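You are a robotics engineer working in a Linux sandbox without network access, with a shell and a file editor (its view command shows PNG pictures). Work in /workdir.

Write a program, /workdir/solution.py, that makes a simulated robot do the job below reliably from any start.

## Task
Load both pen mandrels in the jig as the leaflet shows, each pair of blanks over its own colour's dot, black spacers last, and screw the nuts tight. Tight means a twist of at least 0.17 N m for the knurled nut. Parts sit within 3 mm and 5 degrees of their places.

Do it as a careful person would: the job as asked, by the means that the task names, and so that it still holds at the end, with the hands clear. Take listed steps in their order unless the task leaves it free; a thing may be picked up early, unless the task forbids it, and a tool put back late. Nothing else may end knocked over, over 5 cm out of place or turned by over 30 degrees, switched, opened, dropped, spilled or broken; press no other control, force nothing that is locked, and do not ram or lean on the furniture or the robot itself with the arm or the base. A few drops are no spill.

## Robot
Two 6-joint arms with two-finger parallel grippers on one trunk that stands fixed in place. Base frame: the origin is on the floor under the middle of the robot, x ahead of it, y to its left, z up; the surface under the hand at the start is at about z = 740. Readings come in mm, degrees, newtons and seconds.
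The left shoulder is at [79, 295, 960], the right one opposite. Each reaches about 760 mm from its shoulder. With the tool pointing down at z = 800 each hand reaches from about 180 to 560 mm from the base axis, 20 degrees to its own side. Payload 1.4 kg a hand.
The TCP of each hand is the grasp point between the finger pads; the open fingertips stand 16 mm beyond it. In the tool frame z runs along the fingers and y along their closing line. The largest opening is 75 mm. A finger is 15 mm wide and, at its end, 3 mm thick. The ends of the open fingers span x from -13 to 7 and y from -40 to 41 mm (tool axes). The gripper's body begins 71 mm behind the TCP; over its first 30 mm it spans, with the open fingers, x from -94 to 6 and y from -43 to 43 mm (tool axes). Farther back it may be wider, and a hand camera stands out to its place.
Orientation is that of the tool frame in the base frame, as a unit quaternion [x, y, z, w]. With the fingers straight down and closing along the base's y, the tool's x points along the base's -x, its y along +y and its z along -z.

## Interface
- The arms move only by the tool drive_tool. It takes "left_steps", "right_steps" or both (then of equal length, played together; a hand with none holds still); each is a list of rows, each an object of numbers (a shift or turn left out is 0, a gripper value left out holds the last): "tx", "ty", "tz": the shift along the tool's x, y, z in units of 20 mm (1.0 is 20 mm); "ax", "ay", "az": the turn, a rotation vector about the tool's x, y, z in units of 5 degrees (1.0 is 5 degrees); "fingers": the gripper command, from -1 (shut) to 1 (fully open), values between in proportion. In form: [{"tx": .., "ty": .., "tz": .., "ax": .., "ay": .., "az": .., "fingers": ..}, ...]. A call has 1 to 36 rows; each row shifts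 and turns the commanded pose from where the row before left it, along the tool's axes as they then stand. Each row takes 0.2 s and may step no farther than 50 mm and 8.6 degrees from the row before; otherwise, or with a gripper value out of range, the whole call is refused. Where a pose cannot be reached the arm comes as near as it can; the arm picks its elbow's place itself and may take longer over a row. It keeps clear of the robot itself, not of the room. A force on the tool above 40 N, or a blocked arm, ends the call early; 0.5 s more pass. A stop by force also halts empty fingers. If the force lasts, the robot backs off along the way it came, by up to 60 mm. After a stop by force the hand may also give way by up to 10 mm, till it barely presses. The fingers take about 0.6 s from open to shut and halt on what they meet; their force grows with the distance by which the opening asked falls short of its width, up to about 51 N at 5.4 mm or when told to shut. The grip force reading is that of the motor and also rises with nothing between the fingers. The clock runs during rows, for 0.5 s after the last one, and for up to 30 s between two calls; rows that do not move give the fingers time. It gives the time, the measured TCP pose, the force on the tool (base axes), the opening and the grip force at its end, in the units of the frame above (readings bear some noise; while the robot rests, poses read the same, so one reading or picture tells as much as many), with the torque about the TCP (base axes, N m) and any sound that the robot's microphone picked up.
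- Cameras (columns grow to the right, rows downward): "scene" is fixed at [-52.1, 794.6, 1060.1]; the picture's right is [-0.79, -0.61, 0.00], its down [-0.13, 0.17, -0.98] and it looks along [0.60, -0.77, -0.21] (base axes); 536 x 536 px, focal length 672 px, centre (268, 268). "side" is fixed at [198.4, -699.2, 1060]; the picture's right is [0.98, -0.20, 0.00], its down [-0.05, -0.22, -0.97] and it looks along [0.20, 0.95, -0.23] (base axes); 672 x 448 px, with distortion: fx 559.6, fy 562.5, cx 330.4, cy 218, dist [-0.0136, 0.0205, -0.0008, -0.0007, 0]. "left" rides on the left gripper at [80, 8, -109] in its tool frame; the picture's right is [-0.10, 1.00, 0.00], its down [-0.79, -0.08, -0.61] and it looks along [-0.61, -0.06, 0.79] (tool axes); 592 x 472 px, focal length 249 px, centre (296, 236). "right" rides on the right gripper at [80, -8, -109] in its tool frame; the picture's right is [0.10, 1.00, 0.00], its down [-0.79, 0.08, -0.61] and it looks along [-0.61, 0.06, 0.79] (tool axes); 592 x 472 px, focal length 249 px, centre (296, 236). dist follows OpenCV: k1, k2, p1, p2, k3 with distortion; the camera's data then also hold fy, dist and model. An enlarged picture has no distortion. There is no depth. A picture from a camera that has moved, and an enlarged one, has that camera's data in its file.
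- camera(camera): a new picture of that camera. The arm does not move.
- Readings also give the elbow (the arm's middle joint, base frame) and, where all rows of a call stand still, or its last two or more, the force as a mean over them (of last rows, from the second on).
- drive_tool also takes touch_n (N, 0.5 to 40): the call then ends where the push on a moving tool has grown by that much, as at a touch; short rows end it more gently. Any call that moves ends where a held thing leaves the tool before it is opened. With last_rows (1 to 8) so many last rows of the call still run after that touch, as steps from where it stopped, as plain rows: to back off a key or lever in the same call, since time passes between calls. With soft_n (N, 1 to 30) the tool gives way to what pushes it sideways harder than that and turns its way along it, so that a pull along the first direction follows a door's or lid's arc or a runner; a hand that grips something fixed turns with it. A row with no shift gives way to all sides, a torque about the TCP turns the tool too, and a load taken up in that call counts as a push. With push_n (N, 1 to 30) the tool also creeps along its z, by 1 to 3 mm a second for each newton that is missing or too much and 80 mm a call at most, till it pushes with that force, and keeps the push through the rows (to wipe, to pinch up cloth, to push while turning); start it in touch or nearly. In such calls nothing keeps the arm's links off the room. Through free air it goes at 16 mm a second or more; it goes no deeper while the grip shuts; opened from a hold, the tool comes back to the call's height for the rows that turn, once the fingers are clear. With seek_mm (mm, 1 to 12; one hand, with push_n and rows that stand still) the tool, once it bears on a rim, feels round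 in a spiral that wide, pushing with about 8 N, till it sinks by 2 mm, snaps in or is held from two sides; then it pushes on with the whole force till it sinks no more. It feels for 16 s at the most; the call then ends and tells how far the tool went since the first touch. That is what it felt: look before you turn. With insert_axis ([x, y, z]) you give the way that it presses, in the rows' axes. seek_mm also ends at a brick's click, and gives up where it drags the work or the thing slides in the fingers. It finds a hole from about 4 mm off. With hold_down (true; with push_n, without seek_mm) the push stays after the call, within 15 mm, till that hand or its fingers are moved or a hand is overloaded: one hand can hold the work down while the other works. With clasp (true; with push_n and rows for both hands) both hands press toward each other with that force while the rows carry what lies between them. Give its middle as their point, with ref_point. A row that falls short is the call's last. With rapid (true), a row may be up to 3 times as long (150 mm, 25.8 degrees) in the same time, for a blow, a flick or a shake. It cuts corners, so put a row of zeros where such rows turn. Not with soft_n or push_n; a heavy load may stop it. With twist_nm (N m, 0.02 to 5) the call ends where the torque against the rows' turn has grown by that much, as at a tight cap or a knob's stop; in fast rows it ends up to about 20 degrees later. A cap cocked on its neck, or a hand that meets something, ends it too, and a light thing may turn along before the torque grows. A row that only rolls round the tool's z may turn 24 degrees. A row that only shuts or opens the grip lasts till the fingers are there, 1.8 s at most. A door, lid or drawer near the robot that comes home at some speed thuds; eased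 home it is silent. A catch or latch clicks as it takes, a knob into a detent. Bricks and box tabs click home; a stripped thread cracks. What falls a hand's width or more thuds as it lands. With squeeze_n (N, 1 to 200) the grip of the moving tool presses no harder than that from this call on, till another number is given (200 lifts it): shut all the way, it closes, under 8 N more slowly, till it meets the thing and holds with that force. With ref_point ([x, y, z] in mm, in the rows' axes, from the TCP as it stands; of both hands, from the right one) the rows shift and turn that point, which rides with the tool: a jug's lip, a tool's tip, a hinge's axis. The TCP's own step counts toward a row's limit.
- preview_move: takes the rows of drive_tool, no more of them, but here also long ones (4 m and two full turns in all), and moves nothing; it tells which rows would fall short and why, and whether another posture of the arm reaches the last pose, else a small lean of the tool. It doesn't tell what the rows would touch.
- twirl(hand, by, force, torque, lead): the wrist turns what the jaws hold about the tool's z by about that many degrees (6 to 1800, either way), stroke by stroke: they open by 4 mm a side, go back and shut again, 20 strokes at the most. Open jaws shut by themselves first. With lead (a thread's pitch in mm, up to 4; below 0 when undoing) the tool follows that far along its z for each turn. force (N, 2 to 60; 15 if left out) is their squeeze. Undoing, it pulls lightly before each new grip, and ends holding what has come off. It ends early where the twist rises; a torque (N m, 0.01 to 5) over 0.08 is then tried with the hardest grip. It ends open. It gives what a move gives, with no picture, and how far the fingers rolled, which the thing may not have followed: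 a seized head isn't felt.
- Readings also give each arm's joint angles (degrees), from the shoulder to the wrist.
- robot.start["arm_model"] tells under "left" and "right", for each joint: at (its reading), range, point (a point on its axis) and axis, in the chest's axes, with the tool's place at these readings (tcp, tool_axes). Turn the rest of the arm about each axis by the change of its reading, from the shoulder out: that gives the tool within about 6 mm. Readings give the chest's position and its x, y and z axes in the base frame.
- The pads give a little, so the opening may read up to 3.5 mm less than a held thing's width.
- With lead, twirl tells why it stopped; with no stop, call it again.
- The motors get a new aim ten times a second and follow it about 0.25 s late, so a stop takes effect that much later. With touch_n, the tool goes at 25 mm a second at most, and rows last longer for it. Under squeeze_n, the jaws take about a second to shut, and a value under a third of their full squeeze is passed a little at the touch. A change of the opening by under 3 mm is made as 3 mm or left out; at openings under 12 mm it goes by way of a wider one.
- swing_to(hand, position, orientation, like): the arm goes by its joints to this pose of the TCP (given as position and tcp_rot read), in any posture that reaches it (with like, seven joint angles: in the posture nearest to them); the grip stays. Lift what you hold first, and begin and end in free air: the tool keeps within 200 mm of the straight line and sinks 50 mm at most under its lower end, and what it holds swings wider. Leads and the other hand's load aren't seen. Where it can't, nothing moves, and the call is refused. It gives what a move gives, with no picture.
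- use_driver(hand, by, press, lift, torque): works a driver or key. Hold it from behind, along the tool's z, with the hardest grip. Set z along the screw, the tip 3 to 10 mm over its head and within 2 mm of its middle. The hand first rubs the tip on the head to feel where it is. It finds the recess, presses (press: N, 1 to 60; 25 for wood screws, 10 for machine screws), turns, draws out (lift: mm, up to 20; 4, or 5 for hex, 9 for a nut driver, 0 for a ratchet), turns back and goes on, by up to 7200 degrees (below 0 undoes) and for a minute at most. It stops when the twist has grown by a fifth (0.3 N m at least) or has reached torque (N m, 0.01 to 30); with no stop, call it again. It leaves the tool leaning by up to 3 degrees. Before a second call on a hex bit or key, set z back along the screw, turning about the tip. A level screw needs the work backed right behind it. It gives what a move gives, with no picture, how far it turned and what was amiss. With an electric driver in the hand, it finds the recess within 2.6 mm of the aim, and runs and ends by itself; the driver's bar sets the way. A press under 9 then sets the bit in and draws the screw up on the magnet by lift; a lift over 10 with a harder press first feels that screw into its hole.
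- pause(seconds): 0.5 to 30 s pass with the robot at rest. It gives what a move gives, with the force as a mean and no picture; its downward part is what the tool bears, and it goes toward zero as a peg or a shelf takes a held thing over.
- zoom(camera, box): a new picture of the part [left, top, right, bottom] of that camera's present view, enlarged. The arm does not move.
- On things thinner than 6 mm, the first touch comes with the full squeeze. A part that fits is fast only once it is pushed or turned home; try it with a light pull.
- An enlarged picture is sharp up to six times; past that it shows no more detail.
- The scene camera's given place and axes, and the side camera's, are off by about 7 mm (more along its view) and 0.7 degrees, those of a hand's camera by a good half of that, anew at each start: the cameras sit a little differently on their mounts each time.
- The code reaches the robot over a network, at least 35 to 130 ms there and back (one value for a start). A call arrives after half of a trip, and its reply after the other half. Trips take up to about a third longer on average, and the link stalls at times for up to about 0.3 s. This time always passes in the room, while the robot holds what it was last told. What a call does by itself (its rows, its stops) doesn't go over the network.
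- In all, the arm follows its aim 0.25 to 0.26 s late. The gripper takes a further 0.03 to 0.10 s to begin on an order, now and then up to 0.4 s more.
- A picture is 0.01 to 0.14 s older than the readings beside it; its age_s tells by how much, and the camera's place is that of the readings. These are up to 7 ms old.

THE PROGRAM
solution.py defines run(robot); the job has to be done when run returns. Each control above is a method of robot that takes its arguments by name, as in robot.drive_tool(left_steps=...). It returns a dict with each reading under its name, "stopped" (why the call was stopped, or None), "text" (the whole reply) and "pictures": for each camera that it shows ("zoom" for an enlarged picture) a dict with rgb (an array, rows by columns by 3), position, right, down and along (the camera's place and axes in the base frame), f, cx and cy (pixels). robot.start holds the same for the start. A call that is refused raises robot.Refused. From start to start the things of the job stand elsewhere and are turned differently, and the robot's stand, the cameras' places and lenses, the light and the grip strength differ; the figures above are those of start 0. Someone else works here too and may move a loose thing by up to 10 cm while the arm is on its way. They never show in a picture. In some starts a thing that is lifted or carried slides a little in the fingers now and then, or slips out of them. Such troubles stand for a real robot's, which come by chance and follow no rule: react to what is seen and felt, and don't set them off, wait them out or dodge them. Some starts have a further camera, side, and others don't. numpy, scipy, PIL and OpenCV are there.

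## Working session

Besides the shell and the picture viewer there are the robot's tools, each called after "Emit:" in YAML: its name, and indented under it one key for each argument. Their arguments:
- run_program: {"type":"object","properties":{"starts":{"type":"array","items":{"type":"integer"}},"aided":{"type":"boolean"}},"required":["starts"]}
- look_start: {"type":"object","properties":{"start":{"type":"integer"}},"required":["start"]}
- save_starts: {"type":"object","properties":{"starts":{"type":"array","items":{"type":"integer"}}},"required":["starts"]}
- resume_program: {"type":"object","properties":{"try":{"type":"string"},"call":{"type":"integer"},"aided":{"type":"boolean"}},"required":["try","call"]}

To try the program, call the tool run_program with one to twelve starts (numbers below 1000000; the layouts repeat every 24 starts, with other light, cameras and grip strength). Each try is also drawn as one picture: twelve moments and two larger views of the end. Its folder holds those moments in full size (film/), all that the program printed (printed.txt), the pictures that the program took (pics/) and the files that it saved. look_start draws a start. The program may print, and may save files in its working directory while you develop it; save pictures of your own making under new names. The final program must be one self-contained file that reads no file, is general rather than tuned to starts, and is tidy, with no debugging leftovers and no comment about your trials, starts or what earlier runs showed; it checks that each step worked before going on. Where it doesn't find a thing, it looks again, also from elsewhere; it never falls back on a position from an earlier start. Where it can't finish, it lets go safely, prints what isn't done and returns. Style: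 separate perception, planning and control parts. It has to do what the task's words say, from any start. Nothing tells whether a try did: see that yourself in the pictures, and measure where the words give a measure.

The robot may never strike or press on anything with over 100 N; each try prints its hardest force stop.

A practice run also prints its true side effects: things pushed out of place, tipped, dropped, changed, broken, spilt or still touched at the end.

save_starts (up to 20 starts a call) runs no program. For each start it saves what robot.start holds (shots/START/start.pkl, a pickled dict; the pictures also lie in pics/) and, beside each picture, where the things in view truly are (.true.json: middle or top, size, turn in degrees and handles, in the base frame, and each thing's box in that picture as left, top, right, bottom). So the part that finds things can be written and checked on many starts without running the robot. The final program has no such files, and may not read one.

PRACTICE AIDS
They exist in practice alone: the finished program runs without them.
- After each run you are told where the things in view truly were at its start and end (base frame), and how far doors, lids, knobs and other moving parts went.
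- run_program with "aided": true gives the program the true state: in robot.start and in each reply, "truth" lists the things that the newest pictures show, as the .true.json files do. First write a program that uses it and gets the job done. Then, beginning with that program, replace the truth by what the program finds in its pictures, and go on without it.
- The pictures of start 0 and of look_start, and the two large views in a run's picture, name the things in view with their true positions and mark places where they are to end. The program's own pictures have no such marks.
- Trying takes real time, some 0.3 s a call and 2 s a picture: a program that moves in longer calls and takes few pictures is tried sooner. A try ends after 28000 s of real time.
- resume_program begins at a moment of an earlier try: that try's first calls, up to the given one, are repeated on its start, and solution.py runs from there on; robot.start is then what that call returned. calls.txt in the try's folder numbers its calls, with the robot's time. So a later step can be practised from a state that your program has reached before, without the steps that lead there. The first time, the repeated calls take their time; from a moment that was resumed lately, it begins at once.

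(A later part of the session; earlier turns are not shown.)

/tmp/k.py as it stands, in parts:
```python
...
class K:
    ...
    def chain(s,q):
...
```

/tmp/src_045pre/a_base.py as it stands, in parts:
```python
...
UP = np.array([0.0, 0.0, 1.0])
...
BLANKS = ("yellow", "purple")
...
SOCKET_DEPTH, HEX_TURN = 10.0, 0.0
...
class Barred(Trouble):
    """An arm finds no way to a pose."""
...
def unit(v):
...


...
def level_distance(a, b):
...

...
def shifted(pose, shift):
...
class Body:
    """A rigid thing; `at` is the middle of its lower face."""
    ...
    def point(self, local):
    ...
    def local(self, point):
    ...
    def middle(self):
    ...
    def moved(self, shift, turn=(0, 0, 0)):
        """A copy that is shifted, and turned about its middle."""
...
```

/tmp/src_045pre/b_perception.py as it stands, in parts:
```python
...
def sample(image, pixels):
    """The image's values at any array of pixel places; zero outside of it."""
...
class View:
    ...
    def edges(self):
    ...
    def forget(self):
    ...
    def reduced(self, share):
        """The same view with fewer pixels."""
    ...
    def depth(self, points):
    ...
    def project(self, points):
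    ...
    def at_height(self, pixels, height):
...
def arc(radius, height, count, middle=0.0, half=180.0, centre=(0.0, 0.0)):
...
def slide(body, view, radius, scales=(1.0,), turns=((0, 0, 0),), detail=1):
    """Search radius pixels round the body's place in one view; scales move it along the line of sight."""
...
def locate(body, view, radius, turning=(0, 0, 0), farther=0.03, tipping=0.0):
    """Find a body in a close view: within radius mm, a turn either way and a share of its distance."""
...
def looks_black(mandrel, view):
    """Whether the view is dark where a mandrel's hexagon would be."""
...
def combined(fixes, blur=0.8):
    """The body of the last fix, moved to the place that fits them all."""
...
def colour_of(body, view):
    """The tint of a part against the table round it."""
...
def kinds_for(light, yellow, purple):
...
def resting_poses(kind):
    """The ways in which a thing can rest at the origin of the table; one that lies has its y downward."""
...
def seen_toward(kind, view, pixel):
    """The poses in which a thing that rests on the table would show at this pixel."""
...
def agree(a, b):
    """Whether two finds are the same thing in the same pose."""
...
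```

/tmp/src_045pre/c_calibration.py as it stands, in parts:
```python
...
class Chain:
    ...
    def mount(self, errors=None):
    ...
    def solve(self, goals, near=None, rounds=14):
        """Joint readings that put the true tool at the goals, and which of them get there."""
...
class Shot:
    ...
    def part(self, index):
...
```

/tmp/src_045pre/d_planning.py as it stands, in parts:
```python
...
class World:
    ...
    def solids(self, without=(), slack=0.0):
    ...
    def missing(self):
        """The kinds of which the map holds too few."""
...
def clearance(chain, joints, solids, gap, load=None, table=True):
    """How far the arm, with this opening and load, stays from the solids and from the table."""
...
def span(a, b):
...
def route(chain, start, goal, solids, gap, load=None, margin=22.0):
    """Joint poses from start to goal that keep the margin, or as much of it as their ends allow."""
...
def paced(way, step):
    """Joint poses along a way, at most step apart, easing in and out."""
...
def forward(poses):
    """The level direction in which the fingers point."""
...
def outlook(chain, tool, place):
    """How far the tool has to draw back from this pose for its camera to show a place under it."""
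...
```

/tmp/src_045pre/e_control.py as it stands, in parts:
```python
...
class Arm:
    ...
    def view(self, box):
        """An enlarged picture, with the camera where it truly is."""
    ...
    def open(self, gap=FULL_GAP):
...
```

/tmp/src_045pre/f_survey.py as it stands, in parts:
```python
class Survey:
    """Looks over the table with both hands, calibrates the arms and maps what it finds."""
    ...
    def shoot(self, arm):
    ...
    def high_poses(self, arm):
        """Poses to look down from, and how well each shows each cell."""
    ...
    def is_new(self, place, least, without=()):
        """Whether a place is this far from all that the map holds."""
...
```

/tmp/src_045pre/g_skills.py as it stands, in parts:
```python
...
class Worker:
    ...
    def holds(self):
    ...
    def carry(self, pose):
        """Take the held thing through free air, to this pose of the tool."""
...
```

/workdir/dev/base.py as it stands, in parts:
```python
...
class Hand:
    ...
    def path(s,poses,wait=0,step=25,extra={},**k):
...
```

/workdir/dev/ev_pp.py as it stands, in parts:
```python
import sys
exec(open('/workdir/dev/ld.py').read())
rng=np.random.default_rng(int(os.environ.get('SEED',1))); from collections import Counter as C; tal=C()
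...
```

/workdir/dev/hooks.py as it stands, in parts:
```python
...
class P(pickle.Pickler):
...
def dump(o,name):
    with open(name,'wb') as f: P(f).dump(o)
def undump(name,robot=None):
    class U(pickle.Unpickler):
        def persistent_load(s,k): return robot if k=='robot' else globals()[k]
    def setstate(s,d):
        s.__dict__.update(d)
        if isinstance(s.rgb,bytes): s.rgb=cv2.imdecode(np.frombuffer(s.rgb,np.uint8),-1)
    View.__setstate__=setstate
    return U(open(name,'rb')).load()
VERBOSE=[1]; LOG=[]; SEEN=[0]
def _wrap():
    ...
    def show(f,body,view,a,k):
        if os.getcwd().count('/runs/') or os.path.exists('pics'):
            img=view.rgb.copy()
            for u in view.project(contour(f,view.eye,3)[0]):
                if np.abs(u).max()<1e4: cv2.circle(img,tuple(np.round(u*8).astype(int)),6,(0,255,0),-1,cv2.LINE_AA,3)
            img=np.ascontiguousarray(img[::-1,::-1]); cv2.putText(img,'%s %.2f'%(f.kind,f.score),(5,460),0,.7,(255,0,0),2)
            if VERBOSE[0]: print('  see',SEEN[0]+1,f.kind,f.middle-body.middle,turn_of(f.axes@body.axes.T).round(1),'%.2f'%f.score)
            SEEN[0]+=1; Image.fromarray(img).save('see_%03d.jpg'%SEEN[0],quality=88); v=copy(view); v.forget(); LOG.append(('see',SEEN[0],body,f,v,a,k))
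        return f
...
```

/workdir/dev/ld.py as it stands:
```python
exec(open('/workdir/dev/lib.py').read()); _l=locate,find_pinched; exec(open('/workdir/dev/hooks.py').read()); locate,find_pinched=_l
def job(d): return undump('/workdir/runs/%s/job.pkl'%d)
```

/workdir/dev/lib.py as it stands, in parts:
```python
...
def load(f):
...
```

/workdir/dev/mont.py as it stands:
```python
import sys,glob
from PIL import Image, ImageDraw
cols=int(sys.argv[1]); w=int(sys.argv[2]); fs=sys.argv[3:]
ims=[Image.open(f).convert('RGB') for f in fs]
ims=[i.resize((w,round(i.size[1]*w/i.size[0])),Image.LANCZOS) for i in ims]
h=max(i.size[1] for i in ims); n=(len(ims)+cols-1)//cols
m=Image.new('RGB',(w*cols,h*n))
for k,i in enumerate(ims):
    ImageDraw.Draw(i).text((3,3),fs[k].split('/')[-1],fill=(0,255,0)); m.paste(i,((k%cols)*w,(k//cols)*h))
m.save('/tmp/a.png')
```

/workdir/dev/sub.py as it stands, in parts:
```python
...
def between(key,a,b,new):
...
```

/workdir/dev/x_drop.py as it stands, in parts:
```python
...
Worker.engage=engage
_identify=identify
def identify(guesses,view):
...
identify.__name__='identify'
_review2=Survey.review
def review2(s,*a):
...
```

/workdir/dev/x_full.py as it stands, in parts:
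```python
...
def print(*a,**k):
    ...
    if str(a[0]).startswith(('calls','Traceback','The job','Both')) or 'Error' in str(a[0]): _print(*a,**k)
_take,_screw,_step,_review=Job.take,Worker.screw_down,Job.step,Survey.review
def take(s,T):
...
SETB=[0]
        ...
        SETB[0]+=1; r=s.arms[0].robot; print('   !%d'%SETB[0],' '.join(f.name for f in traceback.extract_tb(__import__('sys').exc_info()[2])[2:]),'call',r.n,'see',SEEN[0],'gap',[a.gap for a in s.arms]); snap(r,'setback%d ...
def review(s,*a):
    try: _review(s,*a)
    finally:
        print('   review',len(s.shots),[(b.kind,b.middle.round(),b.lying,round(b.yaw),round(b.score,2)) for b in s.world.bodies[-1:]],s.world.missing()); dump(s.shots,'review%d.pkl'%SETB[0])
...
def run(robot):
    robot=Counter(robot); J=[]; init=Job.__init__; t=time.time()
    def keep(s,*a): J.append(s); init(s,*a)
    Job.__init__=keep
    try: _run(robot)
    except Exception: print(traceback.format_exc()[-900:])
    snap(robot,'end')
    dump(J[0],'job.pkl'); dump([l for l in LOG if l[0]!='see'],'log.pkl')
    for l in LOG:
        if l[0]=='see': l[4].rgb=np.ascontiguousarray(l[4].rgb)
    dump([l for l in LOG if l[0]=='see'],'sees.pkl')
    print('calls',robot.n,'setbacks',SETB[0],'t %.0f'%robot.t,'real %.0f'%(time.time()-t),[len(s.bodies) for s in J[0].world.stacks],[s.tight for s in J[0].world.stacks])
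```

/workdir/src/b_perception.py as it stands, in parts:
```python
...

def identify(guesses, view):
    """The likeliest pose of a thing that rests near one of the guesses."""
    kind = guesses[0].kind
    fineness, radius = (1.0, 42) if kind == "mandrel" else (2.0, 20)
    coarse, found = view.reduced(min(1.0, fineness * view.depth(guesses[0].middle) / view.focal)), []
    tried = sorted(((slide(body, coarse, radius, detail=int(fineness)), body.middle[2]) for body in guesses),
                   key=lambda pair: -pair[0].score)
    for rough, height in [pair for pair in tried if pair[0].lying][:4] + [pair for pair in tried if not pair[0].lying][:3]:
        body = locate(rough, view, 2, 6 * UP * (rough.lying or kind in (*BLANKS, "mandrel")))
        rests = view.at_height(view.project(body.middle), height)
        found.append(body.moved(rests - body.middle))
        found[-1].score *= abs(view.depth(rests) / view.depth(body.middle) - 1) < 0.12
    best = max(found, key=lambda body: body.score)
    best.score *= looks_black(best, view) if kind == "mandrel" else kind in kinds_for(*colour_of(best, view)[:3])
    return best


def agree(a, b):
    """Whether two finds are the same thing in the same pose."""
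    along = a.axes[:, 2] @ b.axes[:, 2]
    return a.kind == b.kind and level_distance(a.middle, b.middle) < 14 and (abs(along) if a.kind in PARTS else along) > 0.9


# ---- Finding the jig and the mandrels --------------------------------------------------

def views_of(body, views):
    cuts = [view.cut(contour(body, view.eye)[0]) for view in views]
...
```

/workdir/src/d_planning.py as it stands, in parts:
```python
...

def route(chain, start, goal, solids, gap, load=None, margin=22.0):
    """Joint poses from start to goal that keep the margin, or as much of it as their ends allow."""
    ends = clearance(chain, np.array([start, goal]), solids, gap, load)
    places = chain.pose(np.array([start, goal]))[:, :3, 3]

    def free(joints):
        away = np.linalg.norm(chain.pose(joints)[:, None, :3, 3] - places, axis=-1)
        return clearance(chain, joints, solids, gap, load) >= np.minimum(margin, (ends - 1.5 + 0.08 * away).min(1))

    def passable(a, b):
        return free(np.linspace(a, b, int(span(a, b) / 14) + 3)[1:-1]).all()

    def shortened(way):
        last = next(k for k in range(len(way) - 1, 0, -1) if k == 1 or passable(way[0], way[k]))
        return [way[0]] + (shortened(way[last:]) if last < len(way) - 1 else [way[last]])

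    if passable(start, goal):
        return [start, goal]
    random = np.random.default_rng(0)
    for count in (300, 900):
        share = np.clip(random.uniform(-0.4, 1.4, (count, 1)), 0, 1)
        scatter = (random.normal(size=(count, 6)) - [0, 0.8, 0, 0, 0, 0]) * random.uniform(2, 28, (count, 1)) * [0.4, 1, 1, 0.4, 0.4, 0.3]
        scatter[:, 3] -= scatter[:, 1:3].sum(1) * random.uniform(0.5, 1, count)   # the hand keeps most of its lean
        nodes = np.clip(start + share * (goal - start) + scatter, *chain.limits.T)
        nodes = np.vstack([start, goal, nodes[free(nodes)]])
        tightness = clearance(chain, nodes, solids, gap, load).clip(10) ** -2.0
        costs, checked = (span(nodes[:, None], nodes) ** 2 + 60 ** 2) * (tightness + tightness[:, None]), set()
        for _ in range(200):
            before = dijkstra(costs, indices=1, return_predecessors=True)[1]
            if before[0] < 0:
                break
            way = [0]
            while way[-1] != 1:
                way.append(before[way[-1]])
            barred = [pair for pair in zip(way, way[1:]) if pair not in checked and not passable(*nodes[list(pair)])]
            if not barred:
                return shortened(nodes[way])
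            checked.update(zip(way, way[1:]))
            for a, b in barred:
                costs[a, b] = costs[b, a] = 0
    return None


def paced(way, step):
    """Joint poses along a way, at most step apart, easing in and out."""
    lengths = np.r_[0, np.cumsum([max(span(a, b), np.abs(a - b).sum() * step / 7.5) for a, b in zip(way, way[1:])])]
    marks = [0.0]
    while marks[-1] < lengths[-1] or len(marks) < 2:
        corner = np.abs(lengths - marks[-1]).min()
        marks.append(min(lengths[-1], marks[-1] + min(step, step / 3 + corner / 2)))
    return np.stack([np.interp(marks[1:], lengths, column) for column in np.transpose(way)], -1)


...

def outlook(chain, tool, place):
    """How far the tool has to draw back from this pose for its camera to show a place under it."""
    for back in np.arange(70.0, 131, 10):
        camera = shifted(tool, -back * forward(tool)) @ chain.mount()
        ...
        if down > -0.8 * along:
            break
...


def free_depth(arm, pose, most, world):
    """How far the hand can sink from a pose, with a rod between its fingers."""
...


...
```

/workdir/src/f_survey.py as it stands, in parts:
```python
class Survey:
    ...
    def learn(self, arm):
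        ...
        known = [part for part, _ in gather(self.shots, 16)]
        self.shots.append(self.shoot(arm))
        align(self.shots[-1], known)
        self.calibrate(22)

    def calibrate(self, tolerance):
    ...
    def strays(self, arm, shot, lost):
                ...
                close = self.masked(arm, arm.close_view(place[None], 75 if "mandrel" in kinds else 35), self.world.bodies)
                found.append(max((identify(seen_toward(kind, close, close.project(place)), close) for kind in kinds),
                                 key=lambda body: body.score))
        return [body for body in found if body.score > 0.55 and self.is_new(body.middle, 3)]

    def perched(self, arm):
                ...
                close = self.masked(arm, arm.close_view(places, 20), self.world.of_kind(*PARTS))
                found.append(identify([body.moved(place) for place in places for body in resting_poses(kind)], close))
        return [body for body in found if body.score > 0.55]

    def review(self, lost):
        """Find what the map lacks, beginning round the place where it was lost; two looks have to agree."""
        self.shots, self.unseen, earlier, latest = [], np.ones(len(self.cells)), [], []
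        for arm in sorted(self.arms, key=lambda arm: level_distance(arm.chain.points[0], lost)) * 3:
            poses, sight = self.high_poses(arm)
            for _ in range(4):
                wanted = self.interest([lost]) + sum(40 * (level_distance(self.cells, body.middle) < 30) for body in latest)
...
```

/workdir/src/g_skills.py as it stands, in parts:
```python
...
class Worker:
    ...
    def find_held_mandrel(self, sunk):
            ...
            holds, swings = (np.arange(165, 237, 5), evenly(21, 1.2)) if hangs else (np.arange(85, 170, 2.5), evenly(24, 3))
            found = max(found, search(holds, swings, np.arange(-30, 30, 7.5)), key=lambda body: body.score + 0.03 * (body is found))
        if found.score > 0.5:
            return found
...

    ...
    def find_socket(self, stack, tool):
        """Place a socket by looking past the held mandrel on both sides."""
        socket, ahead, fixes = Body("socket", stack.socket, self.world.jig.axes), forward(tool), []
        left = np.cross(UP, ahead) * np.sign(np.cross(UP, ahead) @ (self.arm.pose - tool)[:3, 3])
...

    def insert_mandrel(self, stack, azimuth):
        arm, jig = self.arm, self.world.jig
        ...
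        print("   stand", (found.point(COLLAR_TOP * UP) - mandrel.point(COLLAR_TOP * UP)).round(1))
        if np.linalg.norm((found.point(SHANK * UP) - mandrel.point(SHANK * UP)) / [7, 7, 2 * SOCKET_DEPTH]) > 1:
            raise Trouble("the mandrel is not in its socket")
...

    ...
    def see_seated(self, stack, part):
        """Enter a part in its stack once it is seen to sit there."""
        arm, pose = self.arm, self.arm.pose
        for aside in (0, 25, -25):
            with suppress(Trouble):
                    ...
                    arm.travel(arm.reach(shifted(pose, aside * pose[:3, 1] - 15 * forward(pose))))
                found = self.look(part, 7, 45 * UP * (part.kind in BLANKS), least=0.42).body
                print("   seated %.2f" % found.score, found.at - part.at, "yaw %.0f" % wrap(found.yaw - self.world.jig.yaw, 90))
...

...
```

View /tmp/a.png

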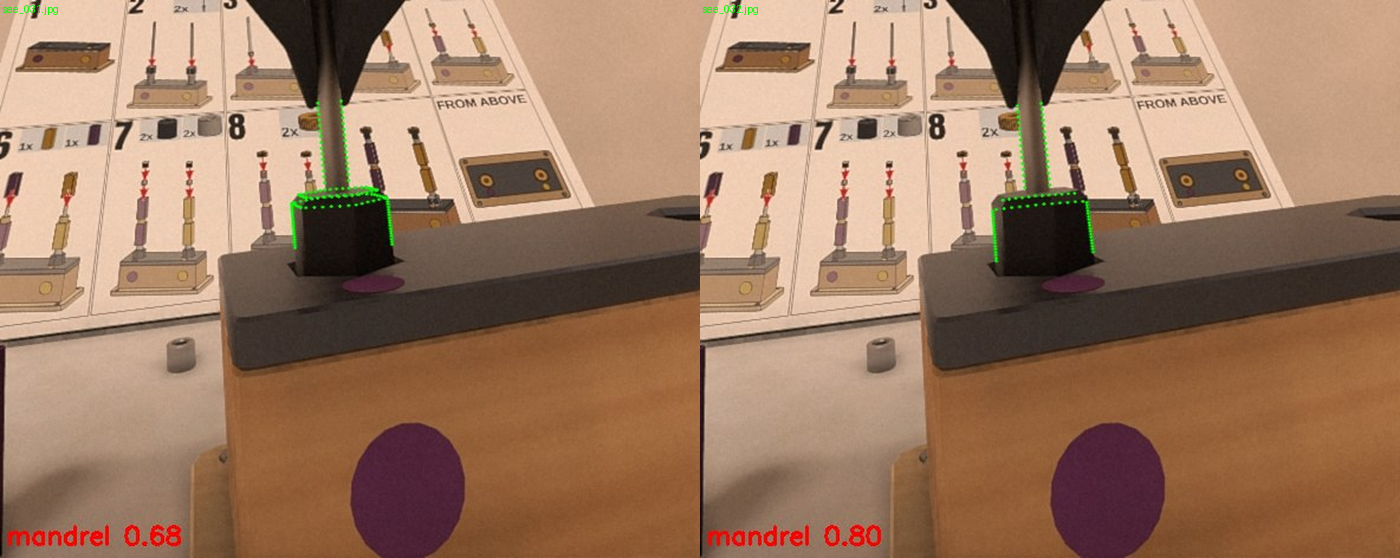

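```bash
cd /workdir; grep -n "\.view\b" src/*.py | grep -v shot | head; cat > /tmp/ed.py <<'E'
import sys; sys.path.insert(0,'/workdir/dev'); from sub import *
# 1 perched
between('b','def identify(guesses, view):','def agree(a, b):','''def identify(guesses, view):
    """The poses, likeliest first, in which a view shows a thing that rests near one of the guesses."""
    kind = guesses[0].kind
    fineness, radius = (1.0, 42) if kind == "mandrel" else (2.0, 20)
    coarse, found = view.reduced(min(1.0, fineness * view.depth(guesses[0].middle) / view.focal)), []
    tried = sorted(((slide(body, coarse, radius, detail=int(fineness)), body.middle[2]) for body in guesses),
                   key=lambda pair: -pair[0].score)
    for rough, height in [pair for pair in tried if pair[0].lying][:4] + [pair for pair in tried if not pair[0].lying][:3]:
        body = locate(rough, view, 2, 6 * UP * (rough.lying or kind in (*BLANKS, "mandrel")))
        rests = view.at_height(view.project(body.middle), height)
        if body.score > 0.55 and abs(view.depth(rests) / view.depth(body.middle) - 1) < 0.12:
            found.append(body.moved(rests - body.middle))
    found.sort(key=lambda body: -body.score)
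    return [body for body in found
            if (looks_black(body, view) if kind == "mandrel" else kind in kinds_for(*colour_of(body, view)[:3]))]


def shows_bore(part, view):
    """Whether an end of a part faces the camera and is dark in its middle, unlike a painted dot."""
    toward = unit(part.local(view.eye))[2]
    rings = [part.point(arc(radius, part.height * (toward > 0), 12)[:, :3]) for radius in (5.3, 1.5)]
    face, bore = np.median(sample(view.edges.colour, view.project(np.array(rings))).mean(-1), 1)
    return abs(toward) > 0.2 and face - bore > 0.3


''')
sub('f','''                found.append(max((identify(seen_toward(kind, close, close.project(place)), close) for kind in kinds),
                                 key=lambda body: body.score))
        return [body for body in found if body.score > 0.55 and self.is_new(body.middle, 3)]
''','''                seen = [body for kind in kinds for body in identify(seen_toward(kind, close, close.project(place)), close)]
                found += sorted(seen, key=lambda body: -body.score)[:1]
        return [body for body in found if self.is_new(body.middle, 3)]
''')
sub('f','''                found.append(identify([body.moved(place) for place in places for body in resting_poses(kind)], close))
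        return [body for body in found if body.score > 0.55]
''','''                seen = identify([body.moved(place) for place in places for body in resting_poses(kind)], close)
                found += [body for body in seen if kind in BLANKS or shows_bore(body, close)][:1]
        return found
''')
# 5 memory
sub('f','''        self.shots, self.unseen, earlier, latest = [], np.ones(len(self.cells)), [], []
        for arm in sorted(self.arms, key=lambda arm: level_distance(arm.chain.points[0], lost)) * 3:
            poses, sight = self.high_poses(arm)
            for _ in range(4):''','''        self.unseen, earlier, latest = np.ones(len(self.cells)), [], []
        for turn, arm in enumerate(sorted(self.arms, key=lambda arm: level_distance(arm.chain.points[0], lost)) * 3):
            poses, sight = self.high_poses(arm)
            for look in range(4):''')
sub('f','''                self.shots.append(self.shoot(arm))
                earlier, latest = earlier + latest, self.strays(arm, self.shots[-1], lost)
                latest += self.perched(arm) if len(self.shots) > 2 else []
''','''                earlier, latest = earlier + latest, self.strays(arm, self.shoot(arm), lost)
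                latest += self.perched(arm) if turn or look > 1 else []
''')
# 2 seated
sub('g','''        arm, pose = self.arm, self.arm.pose
        for aside in (0, 25, -25):''','''        arm, pose, blank = self.arm, self.arm.pose, part.kind in BLANKS
        for aside in (0, 25, -25):''')
sub('g','found = self.look(part, 7, 45 * UP * (part.kind in BLANKS), least=0.42).body','found = self.look(part, 7, 45 * UP * blank, least=0.65 if blank else 0.42).body')
# 3 socket looks
between('d','def outlook(chain, tool, place):','def free_depth','''def outlooks(arm, world, tool, place):
    """Poses to both sides of this one from which the camera shows a place past what the hand holds."""
    ahead, found = forward(tool), []
    aside, back = np.array(list(product((45, 35, 25), range(70, 131, 10)))).T
    for left in (np.cross(UP, ahead), np.cross(ahead, UP)):
        poses = shifted(tool, np.outer(aside, left) - np.outer(back, ahead))
        cameras = poses @ arm.chain.mount()
        _, down, along = np.einsum("ni,nij->jn", place - cameras[:, :3, 3], cameras[:, :3, :3])
        joints, reached = arm.chain.solve(poses)
        room = clearance(arm.chain, joints, world.solids(), arm.gap, arm.load)
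        usable = reached & (room > 10) & (down > -0.8 * along)
        if usable.any():
            found.append(poses[usable][(np.minimum(room, 17) + aside / 4 - back / 20)[usable].argmax()])
    return sorted(found, key=lambda pose: level_distance(pose[:3, 3], arm.pose[:3, 3]))


''')
between('g','        socket, ahead, fixes = Body("socket"','    def insert_mandrel','''        socket, fixes = Body("socket", stack.socket, self.world.jig.axes), []
        for pose in outlooks(self.arm, self.world, tool, socket.at):
            self.carry(pose)
            fixes.append(self.look(socket, 9))
        if not fixes:
            raise Barred("there is no place from which to see the socket")
        return combined(fixes)

''')
between('d','def route(chain, start, goal','def paced(way','''def route(chain, start, goal, solids, gap, load=None, margin=22.0):
    """Joint poses from start to goal that keep the margin; near their ends, as much of it as can be gained."""
    ends = clearance(chain, np.array([start, goal]), solids, gap, load)
    places = chain.pose(np.array([start, goal]))[:, :3, 3]

    def free(joints):
        away = np.linalg.norm(chain.pose(joints)[:, None, :3, 3] - places, axis=-1)
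        return clearance(chain, joints, solids, gap, load) >= np.minimum(margin, (ends - 1.5 + gain * away).min(1))

    def passable(a, b):
        return free(np.linspace(a, b, int(span(a, b) / 14) + 3)[1:-1]).all()

    def shortened(way):
        last = next(k for k in range(len(way) - 1, 0, -1) if k == 1 or passable(way[0], way[k]))
        return [way[0]] + (shortened(way[last:]) if last < len(way) - 1 else [way[last]])

    random = np.random.default_rng(0)
    for gain, count in ((0.2, 300), (0.08, 300), (0.08, 900)):
        if passable(start, goal):
            return [start, goal]
        share = np.clip(random.uniform(-0.4, 1.4, (count, 1)), 0, 1)
        scatter = (random.normal(size=(count, 6)) - [0, 0.8, 0, 0, 0, 0]) * random.uniform(2, 28, (count, 1)) * [0.4, 1, 1, 0.4, 0.4, 0.3]
        scatter[:, 3] -= scatter[:, 1:3].sum(1) * random.uniform(0.5, 1, count)   # the hand keeps most of its lean
        nodes = np.clip(start + share * (goal - start) + scatter, *chain.limits.T)
        nodes = np.vstack([start, goal, nodes[free(nodes)]])
        tightness = clearance(chain, nodes, solids, gap, load).clip(10) ** -2.0
        costs, checked = (span(nodes[:, None], nodes) ** 2 + 60 ** 2) * (tightness + tightness[:, None]), set()
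        for _ in range(200):
            before = dijkstra(costs, indices=1, return_predecessors=True)[1]
            if before[0] < 0:
                break
            way = [0]
            while way[-1] != 1:
                way.append(before[way[-1]])
            barred = [pair for pair in zip(way, way[1:]) if pair not in checked and not passable(*nodes[list(pair)])]
            if not barred:
                return shortened(nodes[way])
            checked.update(zip(way, way[1:]))
            for a, b in barred:
                costs[a, b] = costs[b, a] = 0
    return None


''')
# 4 sunk
sub('g','''            found = max(found, search(holds, swings, np.arange(-30, 30, 7.5)), key=lambda body: body.score + 0.03 * (body is found))
''','''            other = search(holds, swings, np.arange(-30, 30, 7.5))
            if other.score > found.score + 0.03 + sunk * np.linalg.norm(other.axes[:, 2] - held.axes[:, 2]):
                found = other
''')
sub('g','/ [7, 7, 2 * SOCKET_DEPTH]) > 1','/ [14, 14, 2 * SOCKET_DEPTH]) > 1')
# hooks
sub('dev/hooks.py',"v=copy(view); v.forget(); LOG.append(('see',SEEN[0],body,f,v,a,k))","v=copy(view); v.forget(); append(('see',SEEN[0],body,f,v,a,k),'sees.pkl')")
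sub('dev/hooks.py',"def undump(name,robot=None):","""def append(o,name):
    with open(name,'ab') as f: P(f).dump(o)
def each(name):
    with open(name,'rb') as f:
        while f.peek(1):
            o=undump(f)
            if isinstance(o,list): yield from o
            else: yield o
def undump(name,robot=None):""")
sub('dev/hooks.py',"return U(open(name,'rb')).load()","return U(open(name,'rb') if isinstance(name,str) else name).load()")
between('dev/x_full.py','def review(s,*a):','Job.take,Worker','''NSHOT=[0]; _strays=Survey.strays
def strays(s,arm,shot,lost):
    NSHOT[0]+=1; r=_strays(s,arm,shot,lost); append(shot,'review%d.pkl'%SETB[0]); return r
Survey.strays=strays
def review(s,*a):
    NSHOT[0]=0
    try: _review(s,*a)
    finally:
        print('   review',NSHOT[0],[(b.kind,b.middle.round(),bool(b.lying),round(b.yaw),round(float(b.score),2)) for b in s.world.bodies[-1:]],s.world.missing())
''')
between('dev/x_full.py',"    for l in LOG:\n","    print('calls'","")
between('dev/x_drop.py','_identify=identify','_review2=','''_perched=Survey.perched
def perched(s,arm):
    r=_perched(s,arm)
    for b in r: print('   perch',b.kind,b.middle.round(),b.lying,'%.2f'%b.score)
    return r
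Survey.perched=perched
''')
E
python3 /tmp/ed.py; grep -n "fix.view\|Fix(" src/*.py; grep -nE '^ *>|Setback| !|review|INJECT|pick|truth' runs/044_start50/detail.txt | cut -c1-170 | head -90
```

```text
src/c_calibration.py:131:        self.view.pose = self.chain.pose(self.joints, self.play) @ self.chain.mount()
src/c_calibration.py:136:        return Body(kind, self.view.at_height(pixel, TABLE + half) - half * UP, yawed(yaw), score)
src/e_control.py:62:        left, right = self.view((0, 0, width, height)), self.view((width, 0, 2 * width, height))
src/e_control.py:75:        return self.view(np.r_[middle - half, middle + half].round())
src/g_skills.py:46:        return Fix(found, unit(found.middle - view.eye), 1.0 if body.kind in PARTS or body.feature else 2.0, view)
src/g_skills.py:94:        blend = combined([Fix(expected, fix.sight, 0.5), fix], 0.5)
src/g_skills.py:199:        found = combined([Fix(part, UP, 0.0), *fixes], 3.0)
1:  > mandrel [418. 249.] l tilt 62 lean 0.0 askew 0.0 az 190.0 310.0 cost 5.5 yellow call 72 see 0 t 179
21:  > mandrel [485. 248.] l tilt 62 lean 0.0 askew 0.0 az 190.0 310.0 cost 5.4 purple call 131 see 23 t 258
36:  > steel [295.  53.] l tilt 45 lean 0.0 askew 0.0 az 310.0 310.0 cost 5.0 yellow call 175 see 41 t 312
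37:   pick [ 0.81 -1.04 -0.95]
39:   INJECT steel [-42. -35. 219.] call 187
40:   !1 deliver thread_part engage call 189 see 44 gap [0.0, 75.0]
41:Setback: the held thing left (on purpose).
42:   truth [('steel b', [307, -233, 745], 0, [-114.0, -232.0, 4.0]), ('steel b', [363, -38, 746], 90, [-58.0, -37.0, 5.0]), ('steel b', [597, -10, 745], 0, [176.0, -8.0,
43:   review 2 [('steel', array([344., -39., 746.]), np.True_, 87, np.float64(0.68))] []
44:  > steel [ 289. -234.] l tilt 45 lean 0.0 askew 0.0 az 290.0 310.0 cost 5.6 yellow call 220 see 97 t 379
45:   pick [ 0.61 -0.57  0.34]
47:   INJECT steel [-30. -60. 225.] call 239
48:   !2 deliver thread_part engage call 241 see 101 gap [0.0, 75.0]
49:Setback: the held thing left (on purpose).
50:   truth [('steel b', [341, -50, 746], 90, [-80.0, -49.0, 5.0]), ('steel b', [363, -38, 746], 90, [-58.0, -37.0, 5.0]), ('steel b', [597, -10, 745], 0, [176.0, -8.0, 4
51:   review 2 [('steel', array([323., -51., 746.]), np.True_, 69, np.float64(0.7))] []
52:  > steel [505. -45.] r tilt 45 lean 0.0 askew 0.0 az 100.0 30.0 cost 5.9 yellow call 275 see 169 t 462
53:   pick [ 0.44 -0.12  1.99]
60:  > steel [579. -11.] r tilt 45 lean 0.0 askew 0.0 az 50.0 40.0 cost 6.1 purple call 314 see 184 t 528
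61:   pick [-1.39  0.4  -1.38]
68:  > yellow [218. 220.] r tilt 48 lean 0.0 askew 0.0 az 90.0 0.0 cost 5.9 yellow call 349 see 193 t 585
69:   pick [-0.33  0.56 -1.72]
71:   INJECT yellow [-44. -37. 221.] call 367
72:   !3 deliver thread_part engage call 369 see 197 gap [12.0, 0.0]
73:Setback: the held thing left (on purpose).
74:   truth [('yellow ', [395, -38, 774], 0, [-26.0, -37.0, 33.0]), ('yellow ', [295, 164, 765], 0, [-126.0, 165.0, 24.0])]
76:   review 3 [('yellow', array([375., -38., 769.]), np.False_, 90, np.float64(0.98))] []
77:  > purple [351. 163.] l tilt 48 lean 0.0 askew 0.0 az 270.0 0.0 cost 5.8 purple call 399 see 256 t 662
78:   pick [-1.8   0.15 -1.77]
80:   INJECT purple [-10.  -2. 223.] call 421
81:   !4 deliver thread_part engage call 423 see 260 gap [0.0, 12.0]
82:Setback: the held thing left (on purpose).
83:   truth [('purple ', [306, 3, 765], 0, [-115.0, 4.0, 24.0]), ('purple ', [430, -1, 832], 0, [9.0, 0.0, 91.0])]
86:   review 4 [('purple', array([411.,  -3., 833.]), np.False_, 89, np.float64(0.94))] []
87:  > purple [411.  -3.] l tilt 45 lean 0 askew 0 az 270.0 270.0 cost 6.8 [250. -80.] call 457 see 305 t 783
88:   pick [ 0.66  0.45 -1.32]
91:  > purple [252. -85.] l tilt 48 lean 0.0 askew 0.0 az 270.0 0.0 cost 5.8 purple call 480 see 310 t 840
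92:   pick [ 0.76  1.46 -0.29]
99:  > yellow [276. 162.] r tilt 48 lean 0.0 askew 0.0 az 90.0 0.0 cost 6.3 yellow call 520 see 322 t 898
100:   pick [ 1.99 -0.06  1.92]
107:  > brass [ 411. -141.] r tilt 45 lean 0.0 askew 0.0 az 30.0 30.0 cost 4.9 yellow call 552 see 331 t 963
108:   pick [ 1.52 -0.49  2.4 ]
110:   INJECT brass [-24.  -4. 217.] call 564
111:   !5 deliver thread_part engage call 566 see 334 gap [32.8, 0.0]
112:Setback: the held thing left (on purpose).
113:   truth [('brass b', [552, 95, 746], 0, [131.0, 97.0, 5.0]), ('brass b', [415, -4, 813], 0, [-6.0, -3.0, 72.0])]
120:   review 6 [('brass', array([396.,  -5., 814.]), np.False_, 0, np.float64(0.92))] []
121:  > brass [396.  -5.] l tilt 45 lean 0 askew 0.0 az 330.0 290.0 cost 4.4 [250. -80.] call 615 see 414 t 1075
122:   pick [-0.92  0.15 -0.76]
125:  > brass [253. -81.] l tilt 45 lean 0.0 askew 0.0 az 330.0 310.0 cost 5.0 yellow call 638 see 423 t 1119
126:   pick [ 0.45 -0.65  1.15]
128:   INJECT brass [-31.  -6. 223.] call 650
129:   !6 deliver thread_part engage call 652 see 426 gap [0.0, 12.0]
130:Setback: the held thing left (on purpose).
131:   truth [('brass b', [552, 95, 746], 0, [131.0, 97.0, 5.0]), ('brass b', [408, -6, 813], 0, [-13.0, -5.0, 72.0])]
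135:   review 4 [('brass', array([391.,  -8., 814.]), np.False_, 0, np.float64(0.84))] []
136:  > brass [391.  -8.] l tilt 39 lean 0 askew 0.0 az 320.0 290.0 cost 4.1 [250. -80.] call 687 see 475 t 1206
137:   pick [ 0.39  0.72 -1.56]
140:  > brass [252. -81.] l tilt 45 lean 0.0 askew 0.0 az 320.0 310.0 cost 5.0 yellow call 713 see 481 t 1258
141:   pick [ 0.36 -0.76  0.3 ]
148:  > brass [534.  94.] l tilt 39 lean 0.0 askew 0.0 az 350.0 320.0 cost 5.8 purple call 742 see 490 t 1301
149:   pick [-0.39  0.37  0.02]
156:  > purple [288.   2.] l tilt 48 lean 0.0 askew 0.0 az 180.0 0.0 cost 6.3 purple call 769 see 499 t 1346
157:   pick [ 0.37 -0.65 -0.25]
164:  > yellow [375. -38.] r tilt 48 lean 0.0 askew 0.0 az 270.0 0.0 cost 7.1 yellow call 810 see 511 t 1412
165:   pick [ -0.39   1.71 -29.01]
166:   !7 take take take call 873 see 515 gap [32.8, 30.5]
167:Setback: the fingers do not get round the yellow.
168:  > yellow [379. -40.] l tilt 48 lean 0.0 askew 0.0 az 270.0 0.0 cost 10.2 yellow call 876 see 515 t 1557
169:   pick [ 0.23  0.7  -1.63]
176:  > steel [328. -53.] r tilt 68 lean 0.0 askew 0 az 90.0 60.0 cost 6.2 [290.  40.] call 917 see 526 t 1630
177:   pick [-0.31  0.15  1.42]
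179:   truth [('steel b', [310, 41, 745], 0, [-111.0, 42.0, 4.0]), ('steel b', [363, -38, 746], 90, [-58.0, -37.0, 5.0]), ('steel b', [440, 55, 829], 0, [19.0, 56.0, 88.0
180:   review 2 [('steel', array([291.,  39., 746.]), np.False_, 0, np.float64(0.89))] []
181:  > steel [291.  39.] l tilt 45 lean 0.0 askew 0.0 az 310.0 310.0 cost 4.9 yellow call 957 see 553 t 1714
182:   pick [0.16 0.25 0.62]
189:  > steel [350. -39.] l tilt 90 lean 0.0 askew 0 az 90.0 90.0 cost 5.7 [293.74 -35.97] call 988 see 563 t 1765
190:   pick [0.14 0.42 0.16]
192:   truth [('steel b', [440, -55, 952], 0, [19.0, -54.0, 211.0]), ('steel b', [311, -39, 746], 90, [-110.0, -38.0, 5.0]), ('steel b', [440, 55, 829], 0, [19.0, 56.0, 8
193:   review 3 [('steel', array([295., -43., 746.]), np.True_, 46, np.float64(0.68))] []
194:  > steel [299. -47.] r tilt 68 lean 0.0 askew 0 az 90.0 50.0 cost 4.0 [290. -40.] call 1031 see 623 t 1835
195:   pick [ -1.57  -1.43 -14.47]
196:   !8 take take take call 1041 see 625 gap [22.7, 25.3]
197:Setback: the fingers do not get round the steel.
198:  > steel [294. -44.] r tilt 68 lean 0.0 askew 0 az 90.0 50.0 cost 7.5 [290. -40.] call 1046 see 625 t 1865
199:   pick [  1.41   0.16 -21.8 ]
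200:   !9 take take take call 1104 see 629 gap [22.7, 25.2]
201:Setback: the fingers do not get round the steel.
202:  > steel [294. -45.] r tilt 68 lean 0.0 askew 0 az 90.0 50.0 cost 10.6 [290. -40.] call 1107 see 629 t 1979
203:   pick [ -3.41   3.21 -20.95]
```

```bash
cd /workdir; awk '$1>=810 && $1<=876' runs/044_start50/readings.txt | cut -c1-150 | head -40; echo; awk '$1>=1031 && $1<=1066' runs/044_start50/readings.txt | cut -c1-150; python3 dev/mont.py 3 560 runs/044_start50/see_512.jpg runs/044_start50/see_513.jpg runs/044_start50/see_515.jpg runs/044_start50/see_624.jpg runs/044_start50/see_625.jpg runs/044_start50/see_627.jpg
```

```text
811 1413.5 swing l n0  p[379.6  42.3 957.5] F[ 1. -1. -0.] T[-0.03  0.01 -0.05] gap 32.8 g 0  
812 1421.4 drive l n36  p[ 266.9  542.4 1061. ] F[-1. -2. -2.] T[0.01 0.01 0.04] gap 32.8 g 0  
813 1423.2 drive l n6  p[ 212.8  567.2 1067.6] F[-0. -2. -2.] T[0.01 0.   0.03] gap 32.8 g 0  
814 1424.5 drive r n2  p[ 210.3 -562.8 1065.2] F[ 0. -0.  0.] T[ 0.   -0.01  0.05] gap 31.0 g 0  
815 1425.4 swing r n0  p[ 210.4 -562.6 1065.2] F[ 1. -1.  1.] T[-0.04  0.   -0.01] gap 31.0 g 0  
816 1433.3 drive r n36  p[395.4 -90.3 926.5] F[-0. -0.  2.] T[-0.02  0.02  0.02] gap 31.0 g 0  
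817 1437.0 drive r n15  p[380.2 -22.1 833.3] F[-2. -2.  1.] T[0.01 0.04 0.01] gap 31.0 g 0  
819 1438.7 drive r n4 {'rapid': True} p[379.8 -23.7 836.2] F[ 0.  0. -0.] T[-0.02  0.    0.01] gap 31.0 g 0  
820 1440.1 drive r n4 {'rapid': True} p[383.  -27.4 836.9] F[ 0. -1. -1.] T[0.01 0.   0.01] gap 31.0 g 0  
821 1442.6 drive r n9  p[384.2 -27.3 823.9] F[-16.  -7.  22.] T[ 0.27 -0.09  0.22] gap 30.4 g 0  
823 1445.0 drive r n8  p[384.  -27.2 823.5] F[-19.  -8.  24.] T[ 0.22 -0.14  0.22] gap 30.2 g 0  
824 1447.2 drive r n8  p[384.3 -27.2 824. ] F[-21. -11.  23.] T[ 0.35 -0.14  0.19] gap 30.2 g 0  
825 1449.5 drive r n8  p[384.4 -27.  824. ] F[-20. -10.  24.] T[ 0.28 -0.12  0.24] gap 30.2 g 0  
826 1451.7 drive r n8  p[384.5 -27.1 824. ] F[-20. -10.  23.] T[ 0.31 -0.19  0.19] gap 30.2 g 0  
827 1454.0 drive r n8  p[384.5 -27.1 824. ] F[-21. -10.  23.] T[ 0.31 -0.14  0.25] gap 30.2 g 0  
828 1456.2 drive r n8  p[384.3 -27.1 824. ] F[-20.  -9.  24.] T[ 0.29 -0.13  0.23] gap 30.2 g 0  
829 1458.4 drive r n8  p[384.1 -27.  824. ] F[-18.  -8.  23.] T[ 0.19 -0.09  0.2 ] gap 30.2 g 0  
830 1460.7 drive r n8  p[383.6 -26.9 823.7] F[-17.  -8.  23.] T[ 0.24 -0.09  0.21] gap 30.2 g 0  
831 1462.9 drive r n8  p[383.5 -26.9 823.6] F[-18.  -8.  23.] T[ 0.24 -0.12  0.24] gap 30.2 g 0  
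832 1465.2 drive r n8  p[384.1 -27.  824. ] F[-20. -10.  23.] T[ 0.27 -0.17  0.25] gap 30.2 g 0  
833 1467.4 drive r n8  p[384.1 -27.1 824.1] F[-20. -10.  22.] T[ 0.25 -0.2   0.23] gap 30.2 g 0  
834 1469.7 drive r n8  p[384.1 -27.1 824.1] F[-20. -10.  23.] T[ 0.27 -0.18  0.21] gap 30.2 g 0  
835 1471.9 drive r n8  p[384.1 -27.1 824.1] F[-19. -10.  22.] T[ 0.25 -0.2   0.23] gap 30.2 g 0  
836 1474.2 drive r n8  p[383.9 -26.9 823.9] F[-19.  -9.  24.] T[ 0.25 -0.11  0.25] gap 30.2 g 0  
837 1476.4 drive r n8  p[383.8 -27.  823.9] F[-18.  -7.  22.] T[ 0.13 -0.18  0.17] gap 30.2 g 0  
838 1478.6 drive r n8  p[383.5 -27.  823.7] F[-18.  -6.  22.] T[ 0.17 -0.16  0.2 ] gap 30.2 g 0  
840 1481.1 drive r n8  p[383.6 -27.1 823.7] F[-18.  -6.  22.] T[ 0.16 -0.17  0.2 ] gap 30.2 g 0  
841 1483.3 drive r n8  p[383.8 -26.9 823.9] F[-20. -10.  22.] T[ 0.29 -0.18  0.24] gap 30.2 g 0  
842 1485.6 drive r n8  p[384.  -27.  824.1] F[-20.  -9.  22.] T[ 0.26 -0.13  0.17] gap 30.2 g 0  
843 1487.8 drive r n8  p[384.1 -27.1 824. ] F[-20. -10.  23.] T[ 0.24 -0.2   0.21] gap 30.2 g 0  
844 1490.1 drive r n8  p[384. -27. 824.] F[-20.  -8.  22.] T[ 0.21 -0.21  0.19] gap 30.2 g 0  
845 1492.3 drive r n8  p[383.7 -27.  823.9] F[-18.  -7.  20.] T[ 0.21 -0.16  0.16] gap 30.2 g 0  
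846 1494.6 drive r n8  p[383.5 -26.9 823.8] F[-18.  -6.  22.] T[ 0.16 -0.15  0.16] gap 30.2 g 0  
847 1496.8 drive r n8  p[383.5 -26.9 823.7] F[-17.  -6.  22.] T[ 0.18 -0.2   0.21] gap 30.2 g 0  
848 1499.0 drive r n8  p[383.6 -27.1 823.7] F[-17.  -5.  21.] T[ 0.18 -0.18  0.17] gap 30.2 g 0  
849 1501.3 drive r n8  p[383.9 -27.  823.9] F[-19.  -8.  22.] T[ 0.2  -0.16  0.21] gap 30.2 g 0  
850 1503.5 drive r n8  p[384.  -26.9 824. ] F[-21. -10.  23.] T[ 0.28 -0.18  0.18] gap 30.2 g 0  
851 1505.8 drive r n8  p[383.9 -27.  824. ] F[-19.  -9.  21.] T[ 0.26 -0.18  0.16] gap 30.2 g 0  
852 1508.0 drive r n8  p[383.8 -26.9 824. ] F[-18.  -8.  21.] T[ 0.16 -0.16  0.19] gap 30.2 g 0  
853 1510.2 drive r n8  p[383.7 -26.9 823.7] F[-18.  -8.  23.] T[ 0.2  -0.16  0.2 ] gap 30.2 g 0  

1032 1840.9 drive r n2  p[ 257.6   -5.9 1046.1] F[2. 2. 2.] T[0.03 0.04 0.04] gap 25.3 g 0  
1033 1841.8 swing r n0  p[ 257.4   -6.2 1045.9] F[2. 1. 1.] T[0.   0.03 0.01] gap 25.3 g 0  
1034 1849.7 drive r n36  p[298.2 -22.6 792.9] F[ 0. -0. -0.] T[ 0.02  0.03 -0.01] gap 25.3 g 0  
1035 1850.7 drive r n2  p[299.2 -21.8 793. ] F[ 0. -1.  1.] T[ 0.    0.05 -0.03] gap 25.3 g 0  
1037 1852.5 drive r n4 {'rapid': True} p[296.6 -21.9 788.4] F[ 0.  1. -1.] T[0.02 0.05 0.04] gap 25.3 g 0  
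1038 1854.0 drive r n4 {'rapid': True} p[294.2 -18.1 787.6] F[-1. -1. -0.] T[0.   0.04 0.02] gap 25.3 g 0  
1039 1856.2 drive r n8  p[293.3 -15.1 760.8] F[-1.  2.  4.] T[-0.06  0.07 -0.07] gap 25.3 g 0  
1041 1858.5 drive r n7  p[293.  -16.2 759.1] F[-4.  2. 10.] T[-0.06  0.19 -0.09] gap 25.3 g 0  
1043 1860.7 drive r n2  p[295.1 -13.1 762. ] F[-0. -0.  1.] T[ 0.01 -0.01  0.  ] gap 37.3 g 0  
1044 1861.5 swing r n0  p[295.2 -12.7 762.1] F[ 0. -1.  1.] T[0.01 0.01 0.  ] gap 37.3 g 0  
1045 1862.6 drive r n2  p[295.2 -12.7 762.1] F[0. 0. 1.] T[0.01 0.01 0.02] gap 37.3 g 0  
1046 1865.2 drive r n10  p[318.6 -35.3 807.6] F[ 1.  3. -1.] T[ 0.07  0.01 -0.04] gap 37.3 g 0  
1047 1867.3 drive r n2  p[318.6 -36.1 807.6] F[ 1.  2. -2.] T[ 0.02  0.03 -0.04] gap 25.3 g 0  
1048 1868.2 swing r n0  p[318.7 -36.3 807.6] F[ 0.  3. -1.] T[0.04 0.07 0.  ] gap 25.3 g 0  
1049 1870.2 drive r n7  p[295.2 -18.2 775.4] F[-1. -3.  1.] T[-0.06 -0.03  0.01] gap 25.3 g 0  
1051 1872.2 drive r n5  p[290.8 -18.4 764.1] F[1. 0. 1.] T[-0.03 -0.01 -0.05] gap 25.3 g 0  
1052 1874.3 drive r n7  p[291.6 -19.  759.1] F[-3. -0. 12.] T[-0.02  0.11 -0.06] gap 25.1 g 0  
1054 1876.5 drive r n7  p[292.1 -19.9 758.8] F[-7.  0. 15.] T[ 0.    0.1  -0.05] gap 25.1 g 0  
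1055 1878.6 drive r n7  p[292.1 -19.8 758.8] F[-5.  2. 14.] T[ 0.03  0.11 -0.08] gap 25.1 g 0  
1056 1880.6 drive r n7  p[292.2 -20.  758.8] F[-6.  1. 14.] T[ 0.04  0.08 -0.05] gap 25.1 g 0  
1057 1882.7 drive r n7  p[292.1 -19.9 758.8] F[-6.  1. 15.] T[ 0.03  0.1  -0.05] gap 25.1 g 0  
1058 1884.7 drive r n7  p[292.2 -20.  758.8] F[-6.  1. 15.] T[ 0.03  0.12 -0.02] gap 25.1 g 0  
1059 1886.7 drive r n7  p[292.2 -20.  758.9] F[-6.  1. 14.] T[ 0.02  0.1  -0.05] gap 25.1 g 0  
1060 1888.8 drive r n7  p[292.1 -19.9 758.9] F[-6.  1. 14.] T[ 0.03  0.1  -0.02] gap 25.1 g 0  
1061 1890.8 drive r n7  p[292.1 -19.9 758.8] F[-6.  0. 14.] T[ 0.06  0.09 -0.04] gap 25.1 g 0  
1062 1892.9 drive r n7  p[292.1 -19.8 758.9] F[-7.  1. 14.] T[ 0.08  0.1  -0.05] gap 25.1 g 0  
1063 1894.9 drive r n7  p[292.1 -19.8 758.8] F[-7.  2. 15.] T[ 0.01  0.11 -0.1 ] gap 25.1 g 0  
1064 1896.9 drive r n7  p[292.1 -19.8 758.9] F[-6.  1. 14.] T[ 0.05  0.1  -0.04] gap 25.1 g 0  
1065 1899.0 drive r n7  p[292.1 -19.8 758.9] F[-5.  1. 14.] T[ 0.04  0.11 -0.06] gap 25.1 g 0  
1066 1901.0 drive r n7  p[292.1 -19.8 758.9] F[-5.  1. 14.] T[ 0.01  0.13 -0.01] gap 25.1 g 0  
```

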